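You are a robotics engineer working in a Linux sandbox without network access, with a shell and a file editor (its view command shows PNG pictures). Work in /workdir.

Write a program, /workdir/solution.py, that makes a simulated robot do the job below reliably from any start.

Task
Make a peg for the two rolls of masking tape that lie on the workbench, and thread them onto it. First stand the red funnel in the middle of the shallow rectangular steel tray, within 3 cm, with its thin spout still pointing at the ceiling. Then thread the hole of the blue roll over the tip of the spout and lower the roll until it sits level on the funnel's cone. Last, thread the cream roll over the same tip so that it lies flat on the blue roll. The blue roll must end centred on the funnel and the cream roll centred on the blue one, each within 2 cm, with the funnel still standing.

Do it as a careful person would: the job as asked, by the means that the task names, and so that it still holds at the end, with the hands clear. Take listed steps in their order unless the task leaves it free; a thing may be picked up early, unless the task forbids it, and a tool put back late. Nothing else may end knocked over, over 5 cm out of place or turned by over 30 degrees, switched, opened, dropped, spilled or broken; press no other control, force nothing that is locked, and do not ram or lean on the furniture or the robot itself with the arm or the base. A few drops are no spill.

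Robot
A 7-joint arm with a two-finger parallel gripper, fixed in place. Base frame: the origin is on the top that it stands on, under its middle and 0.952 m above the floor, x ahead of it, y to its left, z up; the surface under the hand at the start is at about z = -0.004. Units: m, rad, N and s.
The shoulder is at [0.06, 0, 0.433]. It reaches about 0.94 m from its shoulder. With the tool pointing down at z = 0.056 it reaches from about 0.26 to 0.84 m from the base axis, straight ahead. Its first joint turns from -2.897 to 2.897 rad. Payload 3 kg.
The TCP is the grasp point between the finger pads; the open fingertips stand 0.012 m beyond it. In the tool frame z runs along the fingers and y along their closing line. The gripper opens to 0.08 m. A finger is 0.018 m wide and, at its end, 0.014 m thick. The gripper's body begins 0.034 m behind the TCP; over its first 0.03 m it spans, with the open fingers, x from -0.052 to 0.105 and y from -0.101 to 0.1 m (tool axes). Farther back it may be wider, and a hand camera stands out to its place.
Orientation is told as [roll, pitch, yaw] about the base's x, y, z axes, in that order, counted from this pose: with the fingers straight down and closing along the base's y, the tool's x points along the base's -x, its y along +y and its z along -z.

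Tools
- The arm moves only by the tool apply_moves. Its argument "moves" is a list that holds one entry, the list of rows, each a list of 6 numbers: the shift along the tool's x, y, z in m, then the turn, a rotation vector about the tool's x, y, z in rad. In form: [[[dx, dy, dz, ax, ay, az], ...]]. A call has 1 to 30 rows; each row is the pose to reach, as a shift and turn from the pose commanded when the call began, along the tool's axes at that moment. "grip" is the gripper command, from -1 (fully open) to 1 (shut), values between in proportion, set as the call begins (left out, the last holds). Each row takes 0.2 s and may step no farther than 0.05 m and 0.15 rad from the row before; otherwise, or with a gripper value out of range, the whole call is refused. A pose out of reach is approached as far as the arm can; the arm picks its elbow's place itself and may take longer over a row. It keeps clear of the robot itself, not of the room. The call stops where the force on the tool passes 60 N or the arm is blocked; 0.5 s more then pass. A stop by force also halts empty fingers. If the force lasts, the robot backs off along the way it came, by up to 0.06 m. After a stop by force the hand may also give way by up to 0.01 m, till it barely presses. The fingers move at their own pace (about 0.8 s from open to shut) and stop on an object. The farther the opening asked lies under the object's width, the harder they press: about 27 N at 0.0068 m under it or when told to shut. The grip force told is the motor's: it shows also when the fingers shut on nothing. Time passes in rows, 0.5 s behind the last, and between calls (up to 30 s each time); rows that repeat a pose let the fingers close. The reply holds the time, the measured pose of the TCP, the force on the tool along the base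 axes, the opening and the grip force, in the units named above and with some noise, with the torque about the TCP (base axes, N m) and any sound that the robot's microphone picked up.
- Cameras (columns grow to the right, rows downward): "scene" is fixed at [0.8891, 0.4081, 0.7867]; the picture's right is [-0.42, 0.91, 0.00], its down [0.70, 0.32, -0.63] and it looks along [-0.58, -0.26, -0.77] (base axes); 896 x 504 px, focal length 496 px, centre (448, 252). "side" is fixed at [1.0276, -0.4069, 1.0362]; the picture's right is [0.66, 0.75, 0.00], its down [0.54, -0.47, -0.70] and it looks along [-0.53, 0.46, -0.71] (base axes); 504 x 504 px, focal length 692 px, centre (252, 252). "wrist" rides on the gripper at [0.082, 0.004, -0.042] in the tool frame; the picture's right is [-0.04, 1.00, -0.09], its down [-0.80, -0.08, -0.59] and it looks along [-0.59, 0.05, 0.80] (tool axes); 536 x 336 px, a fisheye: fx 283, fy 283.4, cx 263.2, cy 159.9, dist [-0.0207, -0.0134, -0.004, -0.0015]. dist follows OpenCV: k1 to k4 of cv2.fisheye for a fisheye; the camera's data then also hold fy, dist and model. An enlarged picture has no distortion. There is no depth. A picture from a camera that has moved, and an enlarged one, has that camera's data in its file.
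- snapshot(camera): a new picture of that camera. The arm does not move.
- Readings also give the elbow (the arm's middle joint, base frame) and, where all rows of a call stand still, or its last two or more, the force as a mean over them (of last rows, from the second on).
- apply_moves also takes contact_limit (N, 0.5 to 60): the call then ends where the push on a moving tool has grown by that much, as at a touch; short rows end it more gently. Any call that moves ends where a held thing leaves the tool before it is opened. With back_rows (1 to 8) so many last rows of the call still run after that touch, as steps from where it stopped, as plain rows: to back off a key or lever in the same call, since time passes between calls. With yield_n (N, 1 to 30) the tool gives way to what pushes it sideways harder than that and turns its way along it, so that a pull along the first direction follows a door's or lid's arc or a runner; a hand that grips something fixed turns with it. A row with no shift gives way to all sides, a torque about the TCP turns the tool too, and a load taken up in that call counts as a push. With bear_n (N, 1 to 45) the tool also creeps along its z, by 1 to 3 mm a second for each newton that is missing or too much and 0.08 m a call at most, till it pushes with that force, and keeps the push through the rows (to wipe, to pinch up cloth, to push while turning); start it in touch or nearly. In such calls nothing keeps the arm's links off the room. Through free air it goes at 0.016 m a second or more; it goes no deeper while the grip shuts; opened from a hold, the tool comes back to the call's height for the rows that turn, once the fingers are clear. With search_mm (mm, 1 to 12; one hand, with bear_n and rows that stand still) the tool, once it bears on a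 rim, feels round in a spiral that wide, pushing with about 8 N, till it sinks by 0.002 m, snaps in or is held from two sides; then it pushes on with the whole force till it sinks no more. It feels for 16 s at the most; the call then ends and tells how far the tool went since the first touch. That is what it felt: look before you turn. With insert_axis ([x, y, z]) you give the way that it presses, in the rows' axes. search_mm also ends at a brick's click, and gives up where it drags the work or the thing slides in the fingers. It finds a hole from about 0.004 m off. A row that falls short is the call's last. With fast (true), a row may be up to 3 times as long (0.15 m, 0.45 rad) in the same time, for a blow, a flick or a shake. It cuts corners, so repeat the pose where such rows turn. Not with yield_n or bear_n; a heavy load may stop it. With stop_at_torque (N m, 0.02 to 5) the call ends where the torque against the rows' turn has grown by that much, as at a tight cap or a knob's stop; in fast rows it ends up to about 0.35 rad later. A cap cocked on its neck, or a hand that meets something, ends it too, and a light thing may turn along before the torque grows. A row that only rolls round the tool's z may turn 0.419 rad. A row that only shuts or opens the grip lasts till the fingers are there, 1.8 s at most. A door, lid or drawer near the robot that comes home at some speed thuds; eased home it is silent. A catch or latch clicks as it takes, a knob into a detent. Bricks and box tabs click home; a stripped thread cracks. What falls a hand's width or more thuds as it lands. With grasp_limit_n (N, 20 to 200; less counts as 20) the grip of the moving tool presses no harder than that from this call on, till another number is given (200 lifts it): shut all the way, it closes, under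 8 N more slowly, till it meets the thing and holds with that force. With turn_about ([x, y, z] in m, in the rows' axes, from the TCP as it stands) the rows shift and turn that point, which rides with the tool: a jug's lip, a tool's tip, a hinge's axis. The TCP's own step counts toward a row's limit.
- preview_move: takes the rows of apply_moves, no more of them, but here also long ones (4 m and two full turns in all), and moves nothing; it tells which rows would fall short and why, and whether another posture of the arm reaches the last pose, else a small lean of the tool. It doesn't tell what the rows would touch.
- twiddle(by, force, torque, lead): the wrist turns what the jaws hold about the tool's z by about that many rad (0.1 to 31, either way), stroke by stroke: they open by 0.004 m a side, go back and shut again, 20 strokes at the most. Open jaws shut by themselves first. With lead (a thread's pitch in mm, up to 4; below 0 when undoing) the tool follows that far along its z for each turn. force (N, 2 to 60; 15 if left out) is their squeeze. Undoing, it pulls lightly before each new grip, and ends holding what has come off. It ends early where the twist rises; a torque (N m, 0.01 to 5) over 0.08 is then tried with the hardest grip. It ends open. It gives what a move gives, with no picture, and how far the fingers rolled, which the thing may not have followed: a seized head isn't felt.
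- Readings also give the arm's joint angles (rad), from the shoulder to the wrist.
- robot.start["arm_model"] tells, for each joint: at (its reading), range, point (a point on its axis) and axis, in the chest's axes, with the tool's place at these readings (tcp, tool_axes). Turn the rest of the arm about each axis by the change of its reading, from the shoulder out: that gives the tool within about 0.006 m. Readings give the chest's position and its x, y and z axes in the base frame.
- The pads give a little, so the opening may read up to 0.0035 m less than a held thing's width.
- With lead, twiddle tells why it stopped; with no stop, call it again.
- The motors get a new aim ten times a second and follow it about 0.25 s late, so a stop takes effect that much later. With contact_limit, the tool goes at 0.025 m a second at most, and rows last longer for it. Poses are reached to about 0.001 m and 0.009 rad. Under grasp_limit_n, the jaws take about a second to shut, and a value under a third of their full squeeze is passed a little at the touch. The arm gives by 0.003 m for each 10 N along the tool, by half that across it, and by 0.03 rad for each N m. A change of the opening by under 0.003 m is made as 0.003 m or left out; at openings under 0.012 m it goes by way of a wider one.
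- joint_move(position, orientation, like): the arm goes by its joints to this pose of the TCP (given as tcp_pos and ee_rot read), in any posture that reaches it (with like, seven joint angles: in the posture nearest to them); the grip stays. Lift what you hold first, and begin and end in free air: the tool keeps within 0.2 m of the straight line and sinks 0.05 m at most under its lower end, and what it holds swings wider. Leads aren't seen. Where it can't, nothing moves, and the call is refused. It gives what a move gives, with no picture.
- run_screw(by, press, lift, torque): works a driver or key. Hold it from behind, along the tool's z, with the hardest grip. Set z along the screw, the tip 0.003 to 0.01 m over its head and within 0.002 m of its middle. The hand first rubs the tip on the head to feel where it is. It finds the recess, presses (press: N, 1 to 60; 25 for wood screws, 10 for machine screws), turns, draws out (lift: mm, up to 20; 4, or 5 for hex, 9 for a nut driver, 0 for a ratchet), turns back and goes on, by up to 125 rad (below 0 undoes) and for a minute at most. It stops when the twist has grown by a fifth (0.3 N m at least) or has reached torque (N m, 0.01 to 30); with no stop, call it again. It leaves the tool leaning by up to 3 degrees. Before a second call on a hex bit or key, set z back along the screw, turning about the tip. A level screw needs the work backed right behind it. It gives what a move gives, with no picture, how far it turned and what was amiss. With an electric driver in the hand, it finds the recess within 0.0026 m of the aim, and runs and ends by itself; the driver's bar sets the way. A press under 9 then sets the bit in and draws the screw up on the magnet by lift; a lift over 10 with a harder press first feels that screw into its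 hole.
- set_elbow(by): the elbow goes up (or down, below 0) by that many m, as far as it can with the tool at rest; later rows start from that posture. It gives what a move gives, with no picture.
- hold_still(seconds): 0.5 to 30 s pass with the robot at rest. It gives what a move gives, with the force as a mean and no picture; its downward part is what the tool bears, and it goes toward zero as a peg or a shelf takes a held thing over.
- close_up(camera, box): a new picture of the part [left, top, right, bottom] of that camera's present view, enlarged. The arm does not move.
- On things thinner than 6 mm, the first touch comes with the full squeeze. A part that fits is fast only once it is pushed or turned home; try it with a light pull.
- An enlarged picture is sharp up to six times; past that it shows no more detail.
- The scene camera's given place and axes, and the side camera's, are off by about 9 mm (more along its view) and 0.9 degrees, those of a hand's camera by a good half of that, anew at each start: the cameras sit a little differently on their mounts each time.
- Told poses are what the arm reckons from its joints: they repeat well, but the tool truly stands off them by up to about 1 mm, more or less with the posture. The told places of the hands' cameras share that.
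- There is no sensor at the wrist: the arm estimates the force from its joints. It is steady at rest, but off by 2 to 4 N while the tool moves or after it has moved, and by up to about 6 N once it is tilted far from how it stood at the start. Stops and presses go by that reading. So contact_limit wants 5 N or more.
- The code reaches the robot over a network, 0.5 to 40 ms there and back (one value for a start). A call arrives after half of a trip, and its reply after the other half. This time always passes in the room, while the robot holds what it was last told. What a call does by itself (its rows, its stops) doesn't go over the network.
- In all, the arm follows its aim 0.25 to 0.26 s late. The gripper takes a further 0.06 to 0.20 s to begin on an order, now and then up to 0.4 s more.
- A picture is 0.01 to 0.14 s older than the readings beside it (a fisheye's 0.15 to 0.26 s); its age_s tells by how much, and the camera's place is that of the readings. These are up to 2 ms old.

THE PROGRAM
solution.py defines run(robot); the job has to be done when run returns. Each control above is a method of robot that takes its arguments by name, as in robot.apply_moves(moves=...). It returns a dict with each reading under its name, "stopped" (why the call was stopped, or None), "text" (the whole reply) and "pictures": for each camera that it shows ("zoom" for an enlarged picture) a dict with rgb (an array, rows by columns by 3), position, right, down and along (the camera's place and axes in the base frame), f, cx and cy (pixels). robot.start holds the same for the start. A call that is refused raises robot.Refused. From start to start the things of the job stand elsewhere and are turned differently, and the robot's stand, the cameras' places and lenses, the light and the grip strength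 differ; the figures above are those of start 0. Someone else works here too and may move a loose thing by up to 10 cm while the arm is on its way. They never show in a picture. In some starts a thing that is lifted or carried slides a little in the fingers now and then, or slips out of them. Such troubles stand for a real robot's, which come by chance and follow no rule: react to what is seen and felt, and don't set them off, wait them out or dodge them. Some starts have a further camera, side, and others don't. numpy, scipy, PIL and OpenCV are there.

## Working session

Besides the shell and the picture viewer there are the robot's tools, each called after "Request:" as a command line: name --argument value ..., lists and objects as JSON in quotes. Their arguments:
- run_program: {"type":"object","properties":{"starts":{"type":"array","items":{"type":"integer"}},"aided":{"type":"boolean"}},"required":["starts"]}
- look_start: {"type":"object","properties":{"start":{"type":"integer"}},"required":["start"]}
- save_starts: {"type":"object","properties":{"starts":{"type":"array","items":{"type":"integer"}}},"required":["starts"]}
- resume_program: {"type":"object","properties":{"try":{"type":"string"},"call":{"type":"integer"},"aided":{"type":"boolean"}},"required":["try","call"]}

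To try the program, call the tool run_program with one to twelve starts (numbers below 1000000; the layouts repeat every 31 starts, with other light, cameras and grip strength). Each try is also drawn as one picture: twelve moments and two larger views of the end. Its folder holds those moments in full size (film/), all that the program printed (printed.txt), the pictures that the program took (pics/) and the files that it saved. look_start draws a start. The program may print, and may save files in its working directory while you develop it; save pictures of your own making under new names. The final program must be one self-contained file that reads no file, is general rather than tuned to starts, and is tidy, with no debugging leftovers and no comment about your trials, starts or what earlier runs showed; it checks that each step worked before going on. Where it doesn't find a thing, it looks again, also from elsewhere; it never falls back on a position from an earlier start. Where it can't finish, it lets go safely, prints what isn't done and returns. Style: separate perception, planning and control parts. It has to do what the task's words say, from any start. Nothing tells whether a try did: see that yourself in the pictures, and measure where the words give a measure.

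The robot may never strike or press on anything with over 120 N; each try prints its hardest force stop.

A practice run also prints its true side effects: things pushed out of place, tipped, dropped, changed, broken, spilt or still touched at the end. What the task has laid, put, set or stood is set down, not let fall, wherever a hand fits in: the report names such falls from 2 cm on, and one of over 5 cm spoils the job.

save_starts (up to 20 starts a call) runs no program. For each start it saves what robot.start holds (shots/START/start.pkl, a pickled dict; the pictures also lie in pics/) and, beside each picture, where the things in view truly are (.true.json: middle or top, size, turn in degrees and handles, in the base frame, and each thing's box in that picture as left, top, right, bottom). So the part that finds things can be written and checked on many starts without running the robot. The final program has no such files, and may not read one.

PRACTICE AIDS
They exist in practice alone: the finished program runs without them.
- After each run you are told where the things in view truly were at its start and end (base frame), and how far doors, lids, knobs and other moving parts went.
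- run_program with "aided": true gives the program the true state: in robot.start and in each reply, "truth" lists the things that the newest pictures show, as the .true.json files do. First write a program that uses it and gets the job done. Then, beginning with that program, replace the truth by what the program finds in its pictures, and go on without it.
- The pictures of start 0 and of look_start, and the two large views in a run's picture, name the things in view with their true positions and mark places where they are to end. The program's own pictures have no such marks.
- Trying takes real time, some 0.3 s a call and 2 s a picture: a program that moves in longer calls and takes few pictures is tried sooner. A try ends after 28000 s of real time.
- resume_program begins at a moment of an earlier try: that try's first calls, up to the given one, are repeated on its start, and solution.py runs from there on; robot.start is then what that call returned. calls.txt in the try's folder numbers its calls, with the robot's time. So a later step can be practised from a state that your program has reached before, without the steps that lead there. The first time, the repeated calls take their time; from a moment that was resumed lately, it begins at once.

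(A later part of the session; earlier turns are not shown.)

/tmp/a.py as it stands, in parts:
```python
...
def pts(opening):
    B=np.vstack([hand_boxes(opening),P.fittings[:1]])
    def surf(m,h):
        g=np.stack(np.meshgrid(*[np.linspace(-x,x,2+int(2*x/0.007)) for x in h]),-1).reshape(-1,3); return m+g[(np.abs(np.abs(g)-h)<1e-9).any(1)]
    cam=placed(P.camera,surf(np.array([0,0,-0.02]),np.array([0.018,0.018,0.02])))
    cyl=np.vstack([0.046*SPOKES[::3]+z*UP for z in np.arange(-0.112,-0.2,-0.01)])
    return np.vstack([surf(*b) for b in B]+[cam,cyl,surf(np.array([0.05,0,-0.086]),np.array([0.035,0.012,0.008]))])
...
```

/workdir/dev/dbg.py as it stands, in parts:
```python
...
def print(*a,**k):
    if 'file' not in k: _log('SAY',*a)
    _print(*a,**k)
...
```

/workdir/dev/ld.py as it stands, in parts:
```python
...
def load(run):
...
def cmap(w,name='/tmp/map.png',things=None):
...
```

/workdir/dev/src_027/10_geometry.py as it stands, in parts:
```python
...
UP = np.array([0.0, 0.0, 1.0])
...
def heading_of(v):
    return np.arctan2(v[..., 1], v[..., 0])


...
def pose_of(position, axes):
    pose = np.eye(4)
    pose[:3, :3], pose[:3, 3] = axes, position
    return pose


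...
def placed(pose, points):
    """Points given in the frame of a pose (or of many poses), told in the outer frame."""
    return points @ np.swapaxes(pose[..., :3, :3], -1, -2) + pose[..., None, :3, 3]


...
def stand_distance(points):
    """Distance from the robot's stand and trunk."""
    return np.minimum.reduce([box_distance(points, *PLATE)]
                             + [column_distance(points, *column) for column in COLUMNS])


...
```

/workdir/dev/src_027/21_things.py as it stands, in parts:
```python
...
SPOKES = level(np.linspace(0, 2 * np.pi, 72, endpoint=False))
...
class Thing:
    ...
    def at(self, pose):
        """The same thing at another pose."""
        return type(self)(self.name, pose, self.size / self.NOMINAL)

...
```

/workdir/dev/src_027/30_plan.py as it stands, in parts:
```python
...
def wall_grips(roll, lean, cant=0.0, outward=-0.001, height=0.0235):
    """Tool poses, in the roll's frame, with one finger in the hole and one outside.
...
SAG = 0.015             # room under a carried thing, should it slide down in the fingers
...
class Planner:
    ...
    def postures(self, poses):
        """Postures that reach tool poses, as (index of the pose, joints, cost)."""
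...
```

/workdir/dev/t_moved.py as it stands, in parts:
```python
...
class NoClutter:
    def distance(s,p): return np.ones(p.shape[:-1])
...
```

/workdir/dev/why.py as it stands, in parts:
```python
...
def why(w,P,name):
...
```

```bash
cd /workdir && cat dev/src/25_world.py; cat dev/ld.py dev/why.py dev/ed.py dev/build.sh; cat /tmp/a.py
```

```text
# ======================================================================================
# Perception: where the things are
# ======================================================================================

NAMES = ("funnel", "tray", "blue", "cream")
GOOD_FIT, FAIR_FIT = 0.8, 0.55


def spot(name, plan_view):
    """Rough guesses at a thing in one picture, as (score, thing), best first."""
    if name == "tray":
        return [(score, Tray(name, pose_of(at, turn(heading * UP)), scale))
                for score, at, heading, scale in plan_view.trays()]
    if name == "funnel":
        return [(score, Funnel(name, pose_of(at, np.eye(3)))) for score, at in plan_view.funnels()]
    return [(score, Roll(name, pose_of(at, np.eye(3)))) for score, at in plan_view.rolls(name)]


def spot_in_all(name, plan_views, apart):
    """Distinct guesses from several pictures, those that most pictures share first."""
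    guesses = sorted((guess for plan_view in plan_views for guess in spot(name, plan_view)),
                     key=lambda guess: -guess[0])
    things, votes = [], []
    for score, thing in guesses:
        gaps = [np.linalg.norm(thing.position - other.position) for other in things]
        if gaps and min(gaps) < apart:
            votes[np.argmin(gaps)] += score ** 6
        else:
            things.append(thing)
            votes.append(score ** 6)
    return [things[k] for k in np.argsort(votes)[::-1]]


class World:
    """What is known of the bench, the hand camera's mount and the things."""

    def __init__(self):
        self.bench, self.mount, self.clutter = 0.0, np.zeros(6), None
        self.things, self.first_places, self.lost = {}, {}, set(NAMES)

    def others(self, name):
        return [thing for thing in self.things.values() if thing.name not in self.lost | {name}]

    def covering(self, thing):
        """The rolls that lie on top of a thing."""
        return [other for other in self.others(thing.name) if isinstance(other, Roll)
                and other.position[2] > thing.position[2] + 0.01
                and off_centre(other, thing) < other.radius]

    def note(self, thing):
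        self.things[thing.name] = thing
        self.first_places.setdefault(thing.name, thing.position)
        self.lost.discard(thing.name)
        self.clutter.leave_out(thing)
        return thing

    def map_clutter(self, station):
        for view in station:
            view.remount(self.mount)
        self.clutter.add(station)
        for thing in self.things.values():
            self.clutter.leave_out(thing)

    def calibrate(self, stations):
        """Find the things, the bench's height and the mount together. Tells if that worked."""
        views = [station[0] for station in stations]
        plan_views = [self._plan_view(view) for view in views]
        things = [thing for name in NAMES for thing in spot_in_all(name, plan_views, 0.05)[:1]]
        slacks = [Slack(turn=(0, 0, 0.2 * thing.RIDGE), scale=0.06) for thing in things]
        if len(things) < 2:
            return False
        fit = EdgeFit(things, slacks, views, calibrate=True).solve((0.02, 0.016) + EdgeFit.SPANS)
        good = [thing for thing, quality in zip(fit.things, fit.quality) if quality > FAIR_FIT]
        if len(good) < 2:
            return False
        self.bench, self.mount = good[0].position[2], fit.mount
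        self.clutter = Clutter(self.bench)
        for thing in good:
            self.note(thing)
        for thing in good:
            self.measure(thing, views)
        for station in stations:
            self.map_clutter(station)
        return True

    def measure(self, guess, views):
        """Find the size and place of a thing that stands flat on the bench."""
        usual = np.median([thing.radius / thing.NOMINAL[0] for thing in self.things.values()])
        guesses = [guess] + [type(guess)(guess.name, shifted(guess.pose, shift), usual)
                             for shift in 0.005 * level(guess.heading + np.arange(4) * np.pi / 2)]
        yaw = (0, 0, 0.2 * guess.RIDGE)
        thing = self._best_fit(guesses, Slack(turn=yaw, scale=0.05), views, enough=0.9)[1]
        if thing is None:
            return None
        fine = EdgeFit([thing], [Slack(turn=yaw, scale=0.02, stretch=0.002)], views,
                       self.others(thing.name)).solve((0.002, 0.002))
        return self.note(self._with_tab(fine.things[0], views))

    def follow_resting(self, name, views):
        """Update a thing that lies as it did, though it may have been pushed along."""
        thing = self.things[name]
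        slack = Slack(shift=(0.03, 0.03, 0.0004), turn=(0, 0, 0.2 * thing.RIDGE))

        def guesses():
            yield thing
            for guess in spot_in_all(name, [self._plan_view(view) for view in views], 0.01)[:3]:
                place = np.r_[guess.position[:2], thing.position[2]]
                yield thing.at(guess.pose if name == "tray" else levelled(thing, place))

        found = self._best_fit(guesses(), slack, views)[1]
        return found and self.note(found)

    def confirm(self, name, views):
        """Update a resting thing; if rolls hide most of it, its colour vouches for it."""
        thing, found = self.things[name], self.follow_resting(name, views)
        if found is None and name != "tray" and self.covering(thing):
            return thing if colour_share(thing, views, self.others(name)) > 0.75 else None
        return found

    def follow_held(self, name, grip, view):
        """Update a thing in the fingers, which was held with the tool at grip in its frame."""
        thing = self.things[name].at(view.tool @ np.linalg.inv(grip))
        cant = abs(grip[2, 1])          # pads that do not lie flat on it let it rock as well
        slack = Slack(shift=(0.005, 0.001 + 0.01 * cant, 0.005),
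                      turn=(0.01 + 0.3 * cant, 0.1, 0.01), frame=view.tool)
        swings = [0 * UP] + [angle * view.tool[:3, k] for angle in (0.2, -0.2, 0.45, -0.45)
                             for k in (1, 0)]
        guesses = (thing.at(turned(shifted(thing.pose, -sag * UP), swing, view.tool[:3, 3]))
                   for swing in swings for sag in np.arange(0, 0.01 + thing.height / 4, 0.012))
        found = self._best_fit(guesses, slack, [view], spans=EdgeFit.SPANS[2:])[1]
        self.things[name] = found or thing
        return found

    def find_anyhow(self, name, views):
        """Find a thing in whatever attitude it has come to rest, or else count it as lost."""
        self.lost.add(name)
        if not views:
            return None
        plan_views = [self._plan_view(view) for view in views]
        if name not in self.things:
            guesses = spot_in_all(name, plan_views, 0.03)[:3]
            return next(filter(None, (self.measure(guess, views) for guess in guesses)), None)
        thing = self.things[name]
        if isinstance(thing, Tray):
            return self.follow_resting(name, views)
        for cover in self.covering(thing):      # too little of it shows for a free fit
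            axes = cover.pose[:3, :3] if isinstance(thing, Roll) else thing.pose[:3, :3]
            self.things[name] = thing.at(pose_of(thing.position, axes))
            if cover.tilt < 0.25 and self.follow_resting(name, views):
                return self.things[name]

        def guesses():
            yield thing
            for guess in spot_in_all(name, plan_views, 0.02)[:3]:
                yield thing.at(guess.pose)
            yield from tumbled_guesses(thing, views, plan_views[0].middle)

        found = self._best_fit(guesses(), Slack((0.03, 0.03, 0.01), (0.2, 0.2, 0.2)), views)[1]
        return found and self.note(self._with_tab(self._settled(found, views), views))

    def _settled(self, thing, views):
        """A thing that lies about flat on the bench or in the tray, fitted as lying just so."""
        floor = self.bench + any(isinstance(other, Tray) and other.surrounds(thing.position)
                                 for other in self.others(thing.name)) * Tray.FLOOR
        if thing.tilt > np.radians(4.5) or abs(thing.position[2] - floor) > 0.007:
            return thing
        flat = thing.at(levelled(thing, np.r_[thing.position[:2], floor]))
        return EdgeFit([flat], [Slack()], views, self.others(thing.name)).solve().things[0]

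    def _plan_view(self, view):
        along = view.axes[:, 2]
        middle = view.position + along * (view.position[2] - self.bench) / max(-along[2], 0.5)
        return PlanView(view, self.bench, middle, 0.36)

    def _best_fit(self, guesses, slack, views, enough=GOOD_FIT, spans=EdgeFit.SPANS):
        best = (FAIR_FIT, None)
        for guess in guesses:
            fit = EdgeFit([guess], [slack], views, self.others(guess.name)).solve(spans)
            if fit.quality[0] > best[0] and colour_share(fit.things[0], views, fit.others) > 0.6:
                best = (fit.quality[0], fit.things[0])
            if best[0] > enough:
                break
        return best

    def _with_tab(self, thing, views):
        """A funnel turned about its axis so that its x points to the tab, where that shows."""
        if not isinstance(thing, Funnel) or self.covering(thing):
            return thing
        earlier = self.things.get(thing.name, thing).pose[:3, 0] @ thing.pose[:3, :3]
        red, looks = np.zeros(len(SPOKES)), np.zeros(len(SPOKES))
        points = placed(thing.pose, 1.2 * thing.radius * SPOKES + 0.002 * UP)
        for view in views:
            colours, shown = view.colours(points)
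            toward = unit(view.position - points)[:, None] * np.arange(0, 0.2, 0.005)[:, None]
            shown &= thing.distance(points[:, None] + np.hstack([toward, -toward])).min(1) > 0.004
            red += shown * (redness(colours) > 0.14)
            looks += shown
        share = red / (looks + 0.2)
        merit = (ndimage.uniform_filter1d(share, 4, mode="wrap")
                 - np.maximum(np.roll(share, 5), np.roll(share, -5)))
        tab = (merit > merit.max() - 0.1) @ SPOKES if merit.max() > 0.35 else earlier
        return thing.at(thing.pose @ pose_of(np.zeros(3), turn(heading_of(tab) * UP)))


import sys,pickle,time,json,glob; sys.path.insert(0,'/workdir/dev')
import lib
from lib import *
np.set_printoptions(precision=3,suppress=True,linewidth=200)
def th(x):
    t=object.__new__(getattr(lib,x[0])); t.__dict__.update(x[1]); return t
def load(run):
    d=pickle.load(open(glob.glob(f'/workdir/runs/{run}*/dbg.pkl')[0] if '_' not in run else f'/workdir/runs/{run}/dbg.pkl','rb'))
    V=[]
    for x in d['views']:
        v=object.__new__(View); v.__dict__.update(x); v.rgb=v.rgb.astype(np.float32); V.append(v)
    w=World(); w.bench=d['bench']; w.mount=d['mount']; w.things={k:th(x) for k,x in d['things'].items()}
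    w.clutter=Clutter(w.bench); w.lost=set()
    if d.get('plans'): w.first_places={k:th(x).position for k,x in d['plans'][0].items()}
    if d['points'] is not None: w.clutter.points=d['points']; w.clutter.views=[V[i] for i in d['cviews']]
    return d,V,w,Planner(w,d['limits'],d['camera'])
def cmap(w,name='/tmp/map.png',things=None):
    c=w.clutter; c.distance(np.zeros((1,3))); F=c._field
    tops=(F<0.001).sum(-1); im=cv2.applyColorMap(np.clip(tops*8,0,255).astype(np.uint8),cv2.COLORMAP_JET); im[tops==0]=40
    im[(tops==0)&(np.abs(F[...,25]-0.075)<1e-6)]=90
    k=5; im=cv2.resize(im,None,fx=k,fy=k,interpolation=cv2.INTER_NEAREST)
    px=lambda p:(int((p[1]-c.corner[1])/c.CELL*k+k/2),int((p[0]-c.corner[0])/c.CELL*k+k/2))
    for p in c.points[::2]: im[px(p)[::-1]]=255
    for t in (things or w.things).values(): cv2.circle(im,px(t.position),int(t.radius/c.CELL*k),(0,255,0),1)
    cv2.rectangle(im,px(PLATE[0]-PLATE[1]),px(PLATE[0]+PLATE[1]),(255,0,255),1)
    im=im[450:,150:-150]
    if name: cv2.imwrite(name,im)
    return im
def pdesc(r): return None if r is None else f"cost {r.cost:.2f} head {np.degrees(heading_of(r.path[0][:3,0])):.0f}->{np.degrees(heading_of(r.end[:3,0])):.0f} lean {np.degrees(np.arccos(-r.end[2,2])):.0f} zmid {r.path[10,2,3]:.2f} q {r.joints.round(1)}"
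import sys; sys.path.insert(0,'/workdir/dev')
from ld import *
def why(w,P,name):
    t=w.things[name]
    for tag,G in(('place',placing_grips(t)),('fetch',fetching_grips(t))):
        poses=t.pose@G
        tc=P._touch_cost(poses,name,t.grip_width+GRIP_PLAY,np.outer((0,0.03,0.06,0.1,0.14),UP))
        idx,q,c=P.postures(poses)
        g,j,cc=P.best_grips(t,G)
        print(tag,'touch ok',(tc<100).sum(),'posture ok',len(set(idx)),'both',len(g),cc[:3])
    goals=goals_of(name,w.things); f=w.things['funnel']
    tr,tc=P._tracks(t,t.position+lift_shifts(t,f)[-1],goals[0,:3,3]+headroom(t.at(goals[0]),f)*UP); print('tracks',np.sort(tc)[:4])
    print(pdesc(P.transfer(t,placing_grips(t),goals)))
def sub(p,*pairs):
    p='/workdir/dev/src/'+p if not p.startswith('/') else p; s=open(p).read()
    for a,b in zip(pairs[::2],pairs[1::2]):
        assert s.count(a)==1,(p,a,s.count(a)); s=s.replace(a,b)
    open(p,'w').write(s)
#!/bin/bash
# build.sh [final]: lib.py = clean program; solution.py = lib + debug wrapper (or clean when 'final')
cd /workdir; cat dev/src/*.py > dev/lib.py
if [ "$1" = final ]; then cp dev/lib.py solution.py; else cat dev/lib.py dev/dbg.py > solution.py; fi
import sys; sys.path.insert(0,'dev')
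from why import *
d,V,w,P=load('027_start20'); t=w.things['cream']; print(P.limits.T, P.camera[:3,3],t.position,t.size)
def pts(opening):
    B=np.vstack([hand_boxes(opening),P.fittings[:1]])
    def surf(m,h):
        g=np.stack(np.meshgrid(*[np.linspace(-x,x,2+int(2*x/0.007)) for x in h]),-1).reshape(-1,3); return m+g[(np.abs(np.abs(g)-h)<1e-9).any(1)]
    cam=placed(P.camera,surf(np.array([0,0,-0.02]),np.array([0.018,0.018,0.02])))
    cyl=np.vstack([0.046*SPOKES[::3]+z*UP for z in np.arange(-0.112,-0.2,-0.01)])
    return np.vstack([surf(*b) for b in B]+[cam,cyl,surf(np.array([0.05,0,-0.086]),np.array([0.035,0.012,0.008]))])
def ik(poses):
    seeds=np.array([(-0.8*s,0.4,s,2.0,f,g,r) for s in(0,-0.6,0.6,-1.3,1.3) for r in(-2.7,-0.8,1.1) for f,g in((0,0.9),(1.5,0.9),(-1.5,0.9))])
    idx=np.repeat(np.arange(len(poses)),len(seeds)); q=np.tile(seeds,(len(poses),1)); q[:,0]+=heading_of(poses[idx,:3,3]-0.2*poses[idx,:3,2]-SHOULDER)
    q,m=reach_for(np.clip(q,*P.limits.T),poses[idx],P.limits,40)
    sp=np.minimum(q-P.limits[:,0],P.limits[:,1]-q).min(1); sp[m>0.002]=-1
    sp=sp.reshape(len(poses),-1); return sp.max(1),q.reshape(len(poses),-1,7)[np.arange(len(poses)),sp.argmax(1)]
def hook(lean,off):
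    return [pose_of(off*np.array([1.,0,0])+t.height*UP,tool_axes(h,lean)) for h in HEADINGS]
for x in(0.148,0.125):
  t=t.at(pose_of((x,0.139,w.bench),np.eye(3))); print('x',x)
  for kind in('wall','hook'):
    Q=pts(0.034 if kind=='wall' else 0)
    for lean in(-50,-35,-20,0,25,40,50,60,70):
        G=wall_grips(t,np.radians(lean)) if kind=='wall' else hook(np.radians(lean),0.022)
        poses=t.pose@np.array(G); p=placed(poses,Q); cl=stand_distance(p).min(1); fl=p[...,2].min()-w.bench
        o=np.argsort(-cl)[:5]; o=o[cl[o]>0]
        if not len(o): print(kind,lean,'-'); continue
        sp,q=ik(poses[o])
        print(kind,lean,f'floor {fl*1000:.0f}',*[f"h{np.degrees(heading_of(poses[k,:3,0])):.0f}:{cl[k]*1000:.0f}mm/{s:.2f}" for k,s in zip(o,sp)],q[sp.argmax()].round(1))
```

```bash
cd /workdir && cat dev/frompics.py; cat runs/027_start25/printed.txt runs/027_start26/printed.txt; cat > /tmp/b.py <<'E'
import sys; sys.path.insert(0,'dev')
from why import *
for r in ('027_start25','027_start26'):
    d,V,w,P=load(r); print(r,{k:t.position for k,t in w.things.items()}); why(w,P,'funnel')
    t=w.things['funnel']
    o=np.vstack([t.radius * SPOKES[::4] + z * UP for z in (-SAG, 0.026)])
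    for z in (0,0.055,0.1,0.15,0.2,0.3): print(z,w.clutter.distance(t.position+o+z*UP).min())
    cmap(w,f'/tmp/map{r[-2:]}.png')
a,b=[cv2.imread(f'/tmp/map{k}.png') for k in (25,26)]
cv2.imwrite('/tmp/map.png',np.hstack([a,b]))
E
python3 /tmp/b.py; cat dev/t_moved.py; nproc
```

```text
# builds dbg.pkl for a clean run from its pictures (survey only)
import sys,os; sys.path.insert(0,'/workdir/dev')
from ld import *
ref=pickle.load(open('/workdir/runs/026_start93/dbg.pkl','rb'))
def pic(f):
    p=json.load(open(f)); p['rgb']=cv2.imread(f[:-4]+'png')[...,::-1]; return p
def views(r):
    F=sorted(glob.glob(f'/workdir/runs/{r}/pics/*_wrist.json'))[1:]
    out=[]
    for f in F:
        v=View(pic(f)); v.tool=v.told@np.linalg.inv(ref['camera']); v.opening=0.08; out.append(v)
    return out
if __name__=='__main__':
  for r in sys.argv[1:]:
    V=views(r); w=World(); print(r,w.calibrate([V[i:i+3] for i in range(0,24,3)]),w.lost,w.bench)
    ser=lambda t:(type(t).__name__,t.__dict__)
    for v in V: v.remount(w.mount); v.rgb=np.clip(v.rgb,0,255).astype(np.uint8)
    T={k:ser(t) for k,t in w.things.items()}
    for t in w.things.values(): print(' ',t.name,t.position,t.size)
    pickle.dump(dict(views=[v.__dict__ for v in V],things=T,bench=w.bench,mount=w.mount,points=w.clutter.points,cviews=list(range(0,24,3)),camera=ref['camera'],limits=ref['limits'],plans=[T]),open(f'/workdir/runs/{r}/dbg.pkl','wb'))
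funnel: there is no clear way to take it
Done: both rolls are on the funnel.
funnel: it is no longer where it was
funnel: there is no clear way to take it
funnel: there is no clear way to take it
funnel: there is no clear way to take it
Stopped: there is no clear way to take it
Not done: standing the funnel in the middle of the tray; seating the blue roll on the funnel; laying the cream roll on the blue one
027_start25 {'funnel': array([ 0.643,  0.429, -0.007]), 'tray': array([ 0.517,  0.184, -0.007]), 'blue': array([ 0.277,  0.056, -0.007]), 'cream': array([ 0.187, -0.25 , -0.007])}
place touch ok 94 posture ok 64 both 100 [0.001 0.002 0.004]
fetch touch ok 118 posture ok 78 both 100 [0.001 0.002 0.003]
tracks [160.496 160.623 160.678 160.822]
None
0 0.020453103380113545
0.055 0.022786756620809784
0.1 0.045612600974957854
0.15 0.07806171569413535
0.2 0.12285322032660759
0.3 0.17740770251028323
027_start26 {'funnel': array([ 0.153,  0.816, -0.006]), 'tray': array([ 0.202,  0.517, -0.006]), 'blue': array([ 0.28 ,  0.272, -0.006]), 'cream': array([ 0.297,  0.078, -0.006])}
place touch ok 65 posture ok 35 both 100 [0.    0.001 0.003]
fetch touch ok 80 posture ok 44 both 100 [0.    0.001 0.003]
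tracks [1.87  2.107 2.127 2.17 ]
cost 1.88 head 132->147 lean 45 zmid 0.14 q [1.4 1.3 0.  1.  1.1 0.7 1.3]
0 0.03466228805978375
0.055 0.03466228805978375
0.1 0.03466228805978375
0.15 0.03809910675566725
0.2 0.05532430852945777
0.3 0.11857667627442155
import sys; sys.path.insert(0,'dev')
from t_plan import *
class NoClutter:
    def distance(s,p): return np.ones(p.shape[:-1])
rng=np.random.default_rng(int(sys.argv[1]))
n=0
for s in map(int,sys.argv[2:]):
    w,P,T=world_of(s); w.clutter=NoClutter(); w.first_places={k:t.position for k,t in w.things.items()}
    for name in STEPS:
        t0=w.things[name]; goals=goals_of(name,w.things)
        for a in rng.uniform(0,7)+np.arange(4)*np.pi/2:
            t=t0.at(shifted(t0.pose,0.085*level(np.array(a))))
            pts=placed(t.pose,np.vstack([t.radius*SPOKES+0.005*UP,t.face()]))
            if min([o.distance(pts).min() for o in w.others(name)]+[stand_distance(pts).min()])<0.003: continue
            w.things[name]=t; n+=1
            r=P.transfer(t,placing_grips(t),goals); how='direct'
            if r is None:
                how='relay'
                for place in itertools.islice(free_places(name,w),2):
                    r=P.transfer(t,fetching_grips(t),level_goals(place))
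                    if r: break
            if r is None or how=='relay': print(s,name,t.position[:2].round(3),f'r {np.hypot(*(t.position-SHOULDER)[:2]):.3f}',how,r and round(r.cost,1),flush=True)
        w.things[name]=t0.at(goals[0])
print('n',n)
2
```

Request:
look_start --start 20

```text
t: 0.0
tcp_pos: [0.3522, 0.2556, 0.2911]
ee_rot: [0.0, 0.0, 0.0]
wrist_force: [0.0, 0.0, 0.0]
moment: [0.0, 0.0, 0.0]
grip_width: 0.08
grasp_force: 0.1
joint angles: [0.705, -0.234, 0.014, 2.744, 0.007, 0.63, 0.714]
elbow: [0.0649, 0.0061, 0.7598]
chest position: [-0.0001, -0.0002, 0.4328]
chest axes: [[1.0, -0.0001, 0.0], [0.0001, 1.0, 0.0], [0.0, 0.0, 1.0]]
pictures: runs/028_start20/pics/000_scene.png, runs/028_start20/pics/000_wrist.png, runs/028_start20/pics/000_side.png
```

```bash
cd /workdir && python3 /tmp/a.py; cat dev/dbg.py; ls shots | tr '\n' ' '
```

```text
[[-2.862 -1.728 -2.862  0.105 -2.862 -0.576 -3.648]
 [ 2.862  1.728  2.862  3.037  2.862  3.124  2.077]] [ 0.089 -0.004 -0.043] [ 0.148  0.138 -0.006] [0.058 0.039 0.026]
x 0.148
wall -50 floor -36 h15:10mm/0.42 h-15:10mm/0.41 h30:4mm/0.46 h-30:4mm/0.39 h0:2mm/0.37 [-0.5  1.1  0.6  2.6 -1.1  1.1 -2.3]
wall -35 -
wall -20 -
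wall 0 -
wall 25 -
wall 40 floor 9 h180:4mm/0.30 h180:4mm/0.41 h-165:4mm/0.34 h165:4mm/0.39 h-165:3mm/0.43 [ 2.   1.  -0.7  2.6  1.5  1.3 -0.5]
wall 50 floor 9 h-165:7mm/0.45 h165:6mm/0.46 h180:6mm/0.50 h180:6mm/0.40 h-165:6mm/0.53 [ 2.   1.1 -0.8  2.5  1.4  1.5 -0.5]
wall 60 floor 1 h150:14mm/0.51 h-150:14mm/0.56 h-165:14mm/0.55 h165:13mm/0.56 h180:10mm/0.61 [ 1.6  1.1 -0.7  2.4  1.3  1.5 -0.4]
wall 70 floor -10 h-150:23mm/0.67 h150:23mm/0.61 h-165:23mm/0.64 h165:21mm/0.66 h-135:18mm/0.69 [ 0.1  1.   0.4  2.3 -0.5  1.2  0.4]
hook -50 floor -33 h0:21mm/0.43 h15:17mm/0.47 h-15:17mm/0.38 h30:11mm/0.50 h45:1mm/0.52 [-0.3  1.1  0.7  2.5 -1.   1.1 -2.4]
hook -35 floor -7 h0:3mm/0.33 [ 2.4 -1.1 -2.5  2.7 -1.4  0.7 -1.8]
hook -20 -
hook 0 -
hook 25 -
hook 40 floor 11 h-165:6mm/0.40 h165:6mm/0.34 h180:6mm/0.38 h-150:3mm/0.43 [ 2.   1.1 -0.8  2.6  1.4  1.2 -0.7]
hook 50 floor 11 h180:12mm/0.47 h-165:11mm/0.51 h-150:11mm/0.53 h165:10mm/0.43 h-135:1mm/0.53 [ 2.   1.1 -0.7  2.5  1.1  1.2 -0.7]
hook 60 floor 4 h180:20mm/0.58 h-165:19mm/0.60 h165:18mm/0.53 h-150:18mm/0.62 h-135:10mm/0.62 [ 1.7  1.  -0.6  2.4  0.8  1.2 -0.6]
hook 70 floor -7 h180:30mm/0.67 h-165:29mm/0.70 h165:27mm/0.63 h-150:26mm/0.72 h-135:20mm/0.72 [ 1.4  1.  -0.4  2.3  0.5  1.2 -0.4]
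x 0.125
wall -50 -
wall -35 -
wall -20 -
wall 0 -
wall 25 -
wall 40 floor 9 h180:1mm/0.38 [ 1.7  0.9 -0.6  2.7  1.6  1.1 -0.4]
wall 50 floor 9 h180:6mm/0.46 h180:4mm/0.36 h-165:1mm/0.41 h165:1mm/0.42 [ 1.9  1.1 -0.7  2.6  1.6  1.5 -0.4]
wall 60 floor 1 h-165:6mm/0.51 h180:6mm/0.56 h165:6mm/0.52 h180:6mm/0.46 h-150:4mm/0.55 [ 1.7  1.1 -0.6  2.5  1.4  1.5 -0.4]
wall 70 floor -10 h-150:13mm/0.64 h-135:12mm/0.66 h150:10mm/0.57 h-120:10mm/0.69 h-105:10mm/0.71 [ 0.5  1.   0.4  2.3 -0.7  1.3  0.4]
hook -50 -
hook -35 -
hook -20 -
hook 0 -
hook 25 -
hook 40 floor 11 h180:6mm/0.34 h-165:1mm/0.37 [ 1.9  1.  -0.7  2.7  1.5  1.2 -0.6]
hook 50 floor 11 h180:8mm/0.43 h-165:8mm/0.47 h165:3mm/0.38 h-150:1mm/0.50 [ 2.1  1.2 -0.8  2.5  1.3  1.5 -0.7]
hook 60 floor 4 h180:10mm/0.53 h-165:9mm/0.57 h-150:9mm/0.58 h165:8mm/0.49 h-135:1mm/0.59 [ 1.8  1.  -0.6  2.4  0.9  1.2 -0.6]
hook 70 floor -7 h180:17mm/0.63 h-165:15mm/0.66 h165:13mm/0.58 h-150:11mm/0.69 h-135:7mm/0.69 [ 1.6  1.  -0.4  2.3  0.6  1.3 -0.4]


# ---------------- DEBUG WRAPPER (dev only) ----------------
import pickle as _pk, time as _time, traceback as _tb
np.set_printoptions(precision=1,suppress=True,linewidth=200)
_run=run; _L=open('log.txt','w'); _S={'truth':None,'n':0,'views':[], 't':0}
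def _log(*a): print(f"[{_S['t']:.0f}]",*a,file=_L,flush=True)
def _true(name,thing):
    T=_S['truth'] or []
    c=[t for t in T if t['name']=={'funnel':'funnel','tray':'steel drip tray'}.get(name,'masking tape')]
    if not c: return ''
    mid=thing.position+thing.height/2*thing.axis+(0.0105*thing.radius/0.06*thing.pose[:3,0] if name=='funnel' else 0)
    t=min(c,key=lambda t:np.linalg.norm(mid-t['centre']))
    return f" ERR {(mid-t['centre'])*1000} tilt {t['tilt']}"+(f" dyaw {np.degrees(wrap(thing.heading-np.radians(t['yaw']))):.0f}" if name=='funnel' else '')
def _desc(t): return 'None' if t is None else f"{t.name} {t.position*1000} tilt {np.degrees(t.tilt):.1f}"+_true(t.name,t)
def _wrap(cls,name,after):
    f=getattr(cls,name)
    def g(self,*a,**k):
        t0=_time.time(); r=f(self,*a,**k); after(self,r,a,_time.time()-t0); return r
    setattr(cls,name,g)
_wrap(World,'_best_fit',lambda s,r,a,dt:_S.__setitem__('q',r[0]))
for _n in ('follow_resting','follow_held','find_anyhow','measure'):
    _wrap(World,_n,lambda s,r,a,dt,n=_n:_log(n,f"v{len(_S['views'])-1} q{_S['q']:.2f} {dt:.1f}s",_desc(r) if r else f'{getattr(a[0],"name",a[0])} None',r.size*1000 if r and n=='measure' else ''))
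_wrap(World,'calibrate',lambda s,r,a,dt:_log('calibrate',r,len(a[0]),s.mount*1000,f'bench {s.bench*1000:.1f} {dt:.1f}s'))
def _pl(s,r,a,dt):
    _S.setdefault('plans',[]).append((dict(s.world.things),a))
    _log('plan',a[0].name,f'{dt:.1f}s',None if r is None else f"cost {r.cost:.2f} head {np.degrees(heading_of(r.path[0][:3,0])):.0f}->{np.degrees(heading_of(r.end[:3,0])):.0f} lean {np.degrees(np.arccos(-r.end[2,2])):.0f} zmax {r.path[:,2,3].max():.2f} zmid {r.path[10,2,3]:.2f} q {r.joints}")
for _n in ('transfer','carry_on'): _wrap(Planner,_n,_pl)
def _hv(s,r,a,dt):
    _S['views'].append(r); r.truth=[t for t in (_S['truth'] or []) if t['name'] in('funnel','steel drip tray','masking tape')]
    r.known={k:(type(t).__name__,dict(t.__dict__)) for k,t in _S['job'].world.things.items()}; r.held=_S['job'].handler.held; r.grip=_S['job'].handler.grip
_wrap(Arm,'hand_view',_hv)
class _Robot:
    def __init__(s,r): s.r=r; s.start=r.start; s.Refused=r.Refused
    def __getattr__(s,n):
        def g(**k):
            r=getattr(s.r,n)(**k); _S['n']+=1; _S['t']=r.get('t',_S['t'])
            if r.get('truth') and n=='snapshot': _S['truth']=r['truth']
            snd=[l for l in r['text'].split('\n') if 'sound' in l or 'heard' in l or 'thud' in l]
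            if r['stopped'] or 'grip' in k or 'contact_limit' in k or snd or 'short' in r['text']:
                _log(f"  #{_S['n']}",n,{a:round(b,2) for a,b in k.items() if a in('grip','contact_limit')},r.get('tcp_pos'),'F',r.get('wrist_force'),'w',r.get('grip_width'),r.get('grasp_force'),(r['stopped'] or '')[:70],snd,r['text'][:200] if 'short' in r['text'] else '')
            if TRACE and n=='apply_moves' and (j:=_S['job']).world.things.get('tray') and np.linalg.norm(np.array(r['tcp_pos'])-j.world.things['tray'].position)<0.15 and r['tcp_pos'][2]<0.135:
                T=s.r.snapshot(camera='wrist')['truth']; P=tool_pose(r); c=j.world.things['tray'].position
                u=unit(P[:3,1]*(1,1,0)); u*=np.sign(u@(P[:3,3]-c)); f=unit(np.cross(UP,u)); f*=np.sign(f@P[:3,0]); M=np.array([u,f,UP])
                _log('TR',_S['n'],'tcp',M@(P[:3,3]-c)*1000,'F',M@r['wrist_force'],*[f"{t['name'][:3]} {M@(np.array(t['centre'])-c-(t['name']=='funnel')*0.0105*level(np.radians(t['yaw'])))*1000} t{t['tilt']}" for t in T if t['name'] in('funnel','masking tape') and np.linalg.norm(t['centre']-c)<0.2])
            return r
        return g
TRACE=False
_print=print
def print(*a,**k):
    if 'file' not in k: _log('SAY',*a)
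    _print(*a,**k)
_wrap(Job,'__init__',lambda s,r,a,dt:_S.__setitem__('job',s))
INJECT=None
if INJECT:
    _rng=np.random.default_rng(); _carry=Handler._carry; _todo=dict(INJECT)
    def _bad_carry(s,goals):
        if s.held not in _todo: return _carry(s,goals)
        f=s.arm.follow; lo,hi=_todo.pop(s.held)
        def g(poses,speed=0.2):
            del s.arm.follow; st=s.arm._steps(poses,0.04); dd=_rng.uniform(lo,hi)
            k=next((i for i,p in enumerate(st) if np.linalg.norm((p-st[-1])[:2,3])<=dd),len(st)-1)
            f(st[:k+1],speed); _log('INJECT',s.held,round(dd,3)); s.arm.set_opening(s.arm.opening+0.006); s.arm.set_opening(0); raise Setback('injected drop')
        s.arm.follow=g; _carry(s,goals)
    Handler._carry=_bad_carry
def run(robot):
    t0=_time.time()
    try: _run(_Robot(robot))
    except Exception: print(_tb.format_exc())
    w=_S['job'].world
    if 'truth' in robot.start:
        _S['truth']=robot.snapshot(camera='scene')['truth']
    for t in w.things.values(): _log('END',_desc(t))
    _log(f'real {_time.time()-t0:.0f}s')
    for v in _S['views']: v.rgb=np.clip(v.rgb,0,255).astype(np.uint8)
    ser=lambda t:(type(t).__name__,t.__dict__)
    _pk.dump(dict(views=[v.__dict__ for v in _S['views']],things={k:ser(t) for k,t in w.things.items()},bench=w.bench,mount=w.mount,points=w.clutter and w.clutter.points,cviews=w.clutter and [_S['views'].index(v) for v in w.clutter.views],camera=_S['job'].planner.camera,limits=_S['job'].planner.limits,plans=[{k:ser(t) for k,t in p[0].items()} for p in _S.get('plans',[])]),open('dbg.pkl','wb'))
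0 1 10 11 12 13 14 15 16 17 18 19 2 3 31 32 33 34 35 36 37 38 39 4 40 41 42 43 44 45 46 47 48 49 5 50 6 7 8 9 
```

View /workdir/runs/028_start20/pics/000_scene.png

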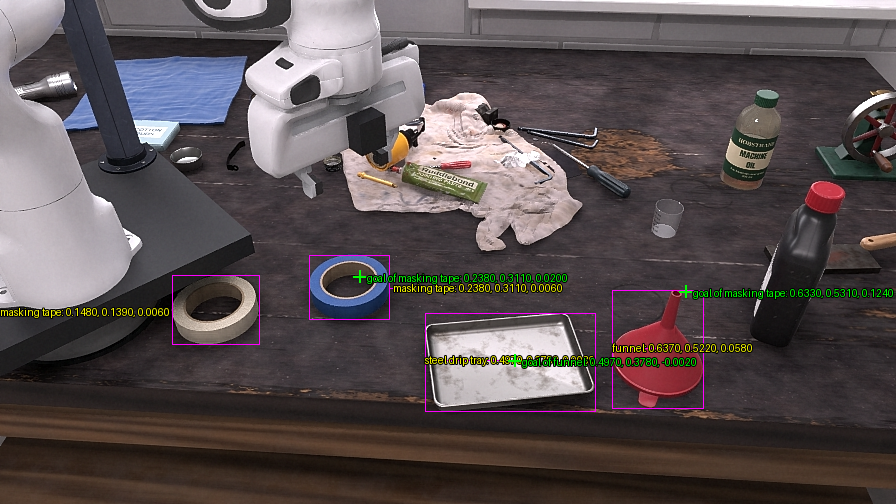

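View /workdir/runs/028_start20/pics/000_side.png

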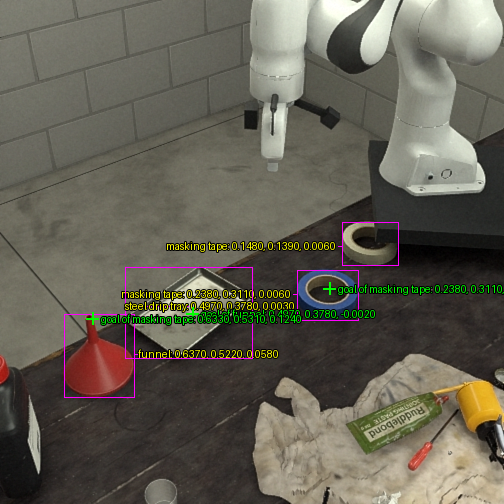

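```bash
cd /workdir && cat > /tmp/c.py <<'E'
exec(open('/tmp/a.py').read().split('for x in(')[0])
Q=pts(0.034)
for x in(0.19,0.17,0.148,0.135,0.12,0.1):
  t=t.at(pose_of((x,0.139,w.bench),np.eye(3))); print('x',x)
  for lean,h in((50,.0235),(55,.021),(55,.0235),(58,.0235),(58,.026),(60,.026),(62,.028)):
        G=np.array(wall_grips(t,np.radians(lean),height=h))
        poses=t.pose@G; p=placed(poses,Q); D=stand_distance(p); cl=D.min(1); fl=p[...,2].min()-w.bench
        balls=placed(poses,P.hand_balls[:,:3]); bc=(stand_distance(balls)-P.hand_balls[:,3]); 
        o=np.argsort(-cl)[:5]
        idx,q,c=P.postures(poses[o])
        print(lean,h,f'floor {fl*1000:.0f}',*[f"h{np.degrees(heading_of(poses[k,:3,0])):.0f}:{cl[k]*1000:.0f}mm b{bc[k].min()*1000:.0f}#{bc[k].argmin()} {(Q[D[k].argmin()]*1000).round()}" for k in o[:4]],len(idx))
E
python3 /tmp/c.py
```

```text
[[-2.862 -1.728 -2.862  0.105 -2.862 -0.576 -3.648]
 [ 2.862  1.728  2.862  3.037  2.862  3.124  2.077]] [ 0.089 -0.004 -0.043] [ 0.148  0.138 -0.006] [0.058 0.039 0.026]
x 0.19
50 0.0235 floor 9 h-150:28mm b34#15 [104.  13. -32.] h150:25mm b30#15 [103. -23. -33.] h-135:23mm b29#10 [ 18. 102. -40.] h135:23mm b29#0 [  18. -102.  -40.] 35
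55 0.021 floor 5 h-150:35mm b41#15 [104.  13. -32.] h150:31mm b37#15 [103. -23. -33.] h-135:28mm b34#10 [ 18. 102. -40.] h135:28mm b34#0 [  18. -102.  -40.] 35
55 0.0235 floor 7 h-150:37mm b42#15 [104.  13. -32.] h150:33mm b39#15 [103. -23. -33.] h-165:28mm b31#15 [104.  13. -32.] h165:26mm b29#15 [103. -23. -33.] 35
58 0.0235 floor 4 h-150:39mm b47#15 [ 18. 102. -34.] h150:38mm b43#15 [103. -23. -33.] h-165:33mm b36#15 [104.  13. -32.] h165:31mm b34#15 [103. -23. -33.] 32
58 0.026 floor 6 h-150:37mm b47#10 [ 18. 102. -34.] h150:37mm b45#15 [  18. -102.  -34.] h-165:35mm b38#15 [104.  13. -32.] h165:33mm b36#15 [103. -23. -33.] 35
60 0.026 floor 4 h150:39mm b48#15 [  18. -102.  -34.] h-150:39mm b48#10 [ 18. 102. -34.] h-165:38mm b41#15 [104.  13. -32.] h165:36mm b39#15 [103. -23. -33.] 36
62 0.028 floor 4 h-165:42mm b45#15 [104.  13. -32.] h165:41mm b43#15 [103. -23. -33.] h150:39mm b49#0 [  18. -102.  -34.] h-150:39mm b49#10 [ 18. 102. -34.] 36
x 0.17
50 0.0235 floor 9 h-150:17mm b18#15 [ 99.  13. -36.] h150:15mm b15#15 [ 98. -23. -36.] h-165:14mm b9#15 [ 94.  14. -39.] h165:13mm b8#15 [ 88. -22. -43.] 25
55 0.021 floor 5 h-150:21mm b24#15 [104.  13. -32.] h150:18mm b21#15 [103. -23. -33.] h-165:16mm b14#15 [ 99.  13. -36.] h165:15mm b13#15 [ 98. -23. -36.] 35
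55 0.0235 floor 7 h-150:23mm b26#15 [104.  13. -32.] h150:20mm b22#15 [103. -23. -33.] h-165:19mm b16#15 [ 99.  13. -36.] h165:17mm b15#15 [ 93. -22. -40.] 34
58 0.0235 floor 4 h-150:25mm b30#15 [ 18. 102. -40.] h150:24mm b26#15 [103. -23. -33.] h-165:22mm b20#15 [ 99.  13. -36.] h165:20mm b19#15 [ 98. -23. -36.] 35
58 0.026 floor 6 h-165:24mm b22#15 [ 99.  13. -36.] h150:23mm b28#15 [  18. -102.  -34.] h-150:23mm b29#10 [ 18. 102. -34.] h165:23mm b21#15 [ 98. -23. -36.] 35
60 0.026 floor 4 h-165:26mm b25#15 [ 99.  13. -36.] h165:25mm b23#15 [ 98. -23. -36.] h150:24mm b31#0 [  18. -102.  -34.] h-150:24mm b31#10 [ 18. 102. -34.] 35
62 0.028 floor 4 h-165:30mm b29#15 [ 99.  13. -36.] h165:29mm b28#15 [ 98. -23. -36.] h180:25mm b20#15 [ 93. -22. -40.] h180:25mm b20#15 [ 93. -22. -40.] 34
x 0.148
50 0.0235 floor 9 h-165:7mm b5#15 [ 74.  15. -52.] h165:6mm b5#15 [ 73. -21. -53.] h180:6mm b5#15 [ 73. -21. -53.] h180:6mm b5#15 [ 73. -21. -53.] 0
55 0.021 floor 5 h-150:11mm b9#15 [ 18. 102. -60.] h150:9mm b7#15 [ 83. -22. -46.] h-165:8mm b4#15 [ 79.  14. -49.] h165:7mm b4#15 [ 78. -22. -50.] 12
55 0.0235 floor 7 h-165:10mm b6#15 [ 79.  14. -49.] h150:9mm b9#15 [  18. -102.  -60.] h-150:9mm b11#15 [ 18. 102. -60.] h165:9mm b6#15 [ 78. -22. -50.] 26
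58 0.0235 floor 4 h-165:12mm b8#15 [ 84.  14. -46.] h150:12mm b12#15 [  18. -102.  -60.] h-150:12mm b14#10 [ 18. 102. -60.] h165:11mm b8#15 [ 83. -22. -46.] 34
58 0.026 floor 6 h-165:15mm b11#15 [ 79.  14. -49.] h165:14mm b10#15 [ 78. -22. -50.] h180:11mm b9#15 [ 73. -21. -53.] h180:11mm b9#15 [ 73. -21. -53.] 32
60 0.026 floor 4 h-165:16mm b12#15 [ 84.  14. -46.] h165:15mm b11#15 [ 83. -22. -46.] h150:12mm b14#0 [  18. -102.  -54.] h-150:12mm b14#10 [ 18. 102. -54.] 34
62 0.028 floor 4 h-165:19mm b15#15 [ 84.  14. -46.] h165:18mm b14#15 [ 83. -22. -46.] h180:15mm b11#15 [ 78. -22. -50.] h180:15mm b11#15 [ 78. -22. -50.] 34
x 0.135
50 0.0235 floor 9 h180:6mm b5#15 [ 73. -21. -53.] h180:6mm b5#15 [ 73. -21. -53.] h-165:6mm b5#15 [ 73. -21. -53.] h165:6mm b5#15 [ 73. -21. -53.] 0
55 0.021 floor 5 h-165:4mm b3#15 [ 74.   3. -53.] h180:4mm b3#15 [ 73. -21. -53.] h165:4mm b3#15 [ 73. -21. -53.] h180:4mm b3#15 [ 73. -21. -53.] 0
55 0.0235 floor 7 h-165:7mm b6#15 [ 74.  -3. -53.] h180:6mm b6#15 [ 73. -21. -53.] h165:6mm b6#15 [ 73. -21. -53.] h180:6mm b6#15 [ 73. -21. -53.] 0
58 0.0235 floor 4 h-165:7mm b6#15 [ 74.  15. -52.] h165:6mm b6#15 [ 73. -21. -53.] h180:6mm b6#15 [ 73. -21. -53.] h180:6mm b6#15 [ 73. -21. -53.] 34
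58 0.026 floor 6 h-165:10mm b9#15 [ 74.  15. -52.] h165:9mm b9#15 [ 73. -21. -53.] h180:9mm b9#15 [ 73. -21. -53.] h180:9mm b9#15 [ 73. -21. -53.] 33
60 0.026 floor 4 h-165:10mm b9#15 [ 74.  15. -52.] h165:9mm b9#15 [ 73. -21. -53.] h180:8mm b9#15 [ 73. -21. -53.] h180:8mm b9#15 [ 73. -21. -53.] 32
62 0.028 floor 4 h-165:13mm b11#15 [ 74.  15. -52.] h165:12mm b11#15 [ 73. -21. -53.] h180:10mm b11#15 [ 73. -21. -53.] h180:10mm b11#15 [ 73. -21. -53.] 31
x 0.12
50 0.0235 floor 9 h180:3mm b-3#16 [ 47. -12. -78.] h180:2mm b-3#16 [103. -23. -33.] h-165:-1mm b1#10 [ 18.  95. -66.] h165:-1mm b1#0 [  18. -102.  -66.] 0
55 0.021 floor 5 h180:4mm b1#16 [ 73. -21. -53.] h180:4mm b1#16 [ 73. -21. -53.] h-165:4mm b3#15 [ 73. -21. -53.] h165:4mm b3#15 [ 73. -21. -53.] 0
55 0.0235 floor 7 h180:6mm b1#16 [ 73. -21. -53.] h180:5mm b1#12 [103. -23. -33.] h-165:3mm b5#10 [ 18. 102. -66.] h165:3mm b5#0 [  18. -102.  -66.] 0
58 0.0235 floor 4 h180:6mm b1#12 [ 73. -21. -53.] h180:6mm b5#16 [ 73. -21. -53.] h-165:6mm b6#15 [ 73. -21. -53.] h165:6mm b6#15 [ 73. -21. -53.] 12
58 0.026 floor 6 h180:9mm b6#16 [ 73. -21. -53.] h180:7mm b1#12 [  9. -31.  12.] h-165:4mm b5#10 [ 18. 102. -66.] h165:4mm b5#0 [  18. -102.  -66.] 0
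60 0.026 floor 4 h180:8mm b9#16 [ 73. -21. -53.] h180:7mm b1#12 [  9. -31.  12.] h-165:7mm b7#10 [ 18. 102. -66.] h165:7mm b7#0 [  18. -102.  -66.] 20
62 0.028 floor 4 h180:10mm b11#15 [ 73. -21. -53.] h180:8mm b2#12 [  9. -31.  12.] h-165:7mm b7#10 [ 18. 102. -60.] h165:7mm b7#0 [  18. -102.  -60.] 21
x 0.1
50 0.0235 floor 9 h180:-7mm b-4#16 [ 34. -12. -78.] h-165:-9mm b-10#11 [ 18.  82. -79.] h165:-10mm b-10#1 [  18. -102.  -86.] h-165:-12mm b-11#7 [ 28. -12. -78.] 0
55 0.021 floor 5 h-165:-3mm b-8#16 [ 18. 102. -86.] h165:-4mm b-8#16 [  18. -102.  -86.] h180:-7mm b-10#16 [ 40. -12. -78.] h-150:-8mm b-16#11 [ 18.  82. -92.] 0
55 0.0235 floor 7 h-165:-5mm b-6#16 [ 18.  88. -79.] h165:-5mm b-6#16 [  18. -102.  -79.] h180:-6mm b-7#16 [ 40. -12. -78.] h-150:-8mm b-18#11 [ 18.  75. -86.] 0
58 0.0235 floor 4 h-165:-2mm b-4#16 [ 18.  88. -79.] h165:-2mm b-4#16 [  18. -102.  -79.] h180:-3mm b-10#16 [ 40. -12. -78.] h-150:-5mm b-14#11 [ 18.  82. -92.] 0
58 0.026 floor 6 h180:-3mm b-7#16 [ 40. -12. -78.] h-165:-4mm b-2#16 [ 18.  95. -79.] h165:-4mm b-2#16 [  18. -102.  -79.] h180:-7mm b-13#12 [ 18. -88. -34.] 0
60 0.026 floor 4 h180:-2mm b-9#16 [ 47. -12. -78.] h165:-2mm b-1#16 [  18. -102.  -79.] h-165:-2mm b-1#16 [ 18.  95. -79.] h-150:-5mm b-13#11 [ 18.  82. -86.] 0
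62 0.028 floor 4 h180:-1mm b-7#16 [ 47. -12. -78.] h165:-2mm b2#1 [  18. -102.  -79.] h-165:-2mm b2#11 [ 18. 102. -79.] h180:-5mm b-13#12 [ 18. -88. -34.] 0
```

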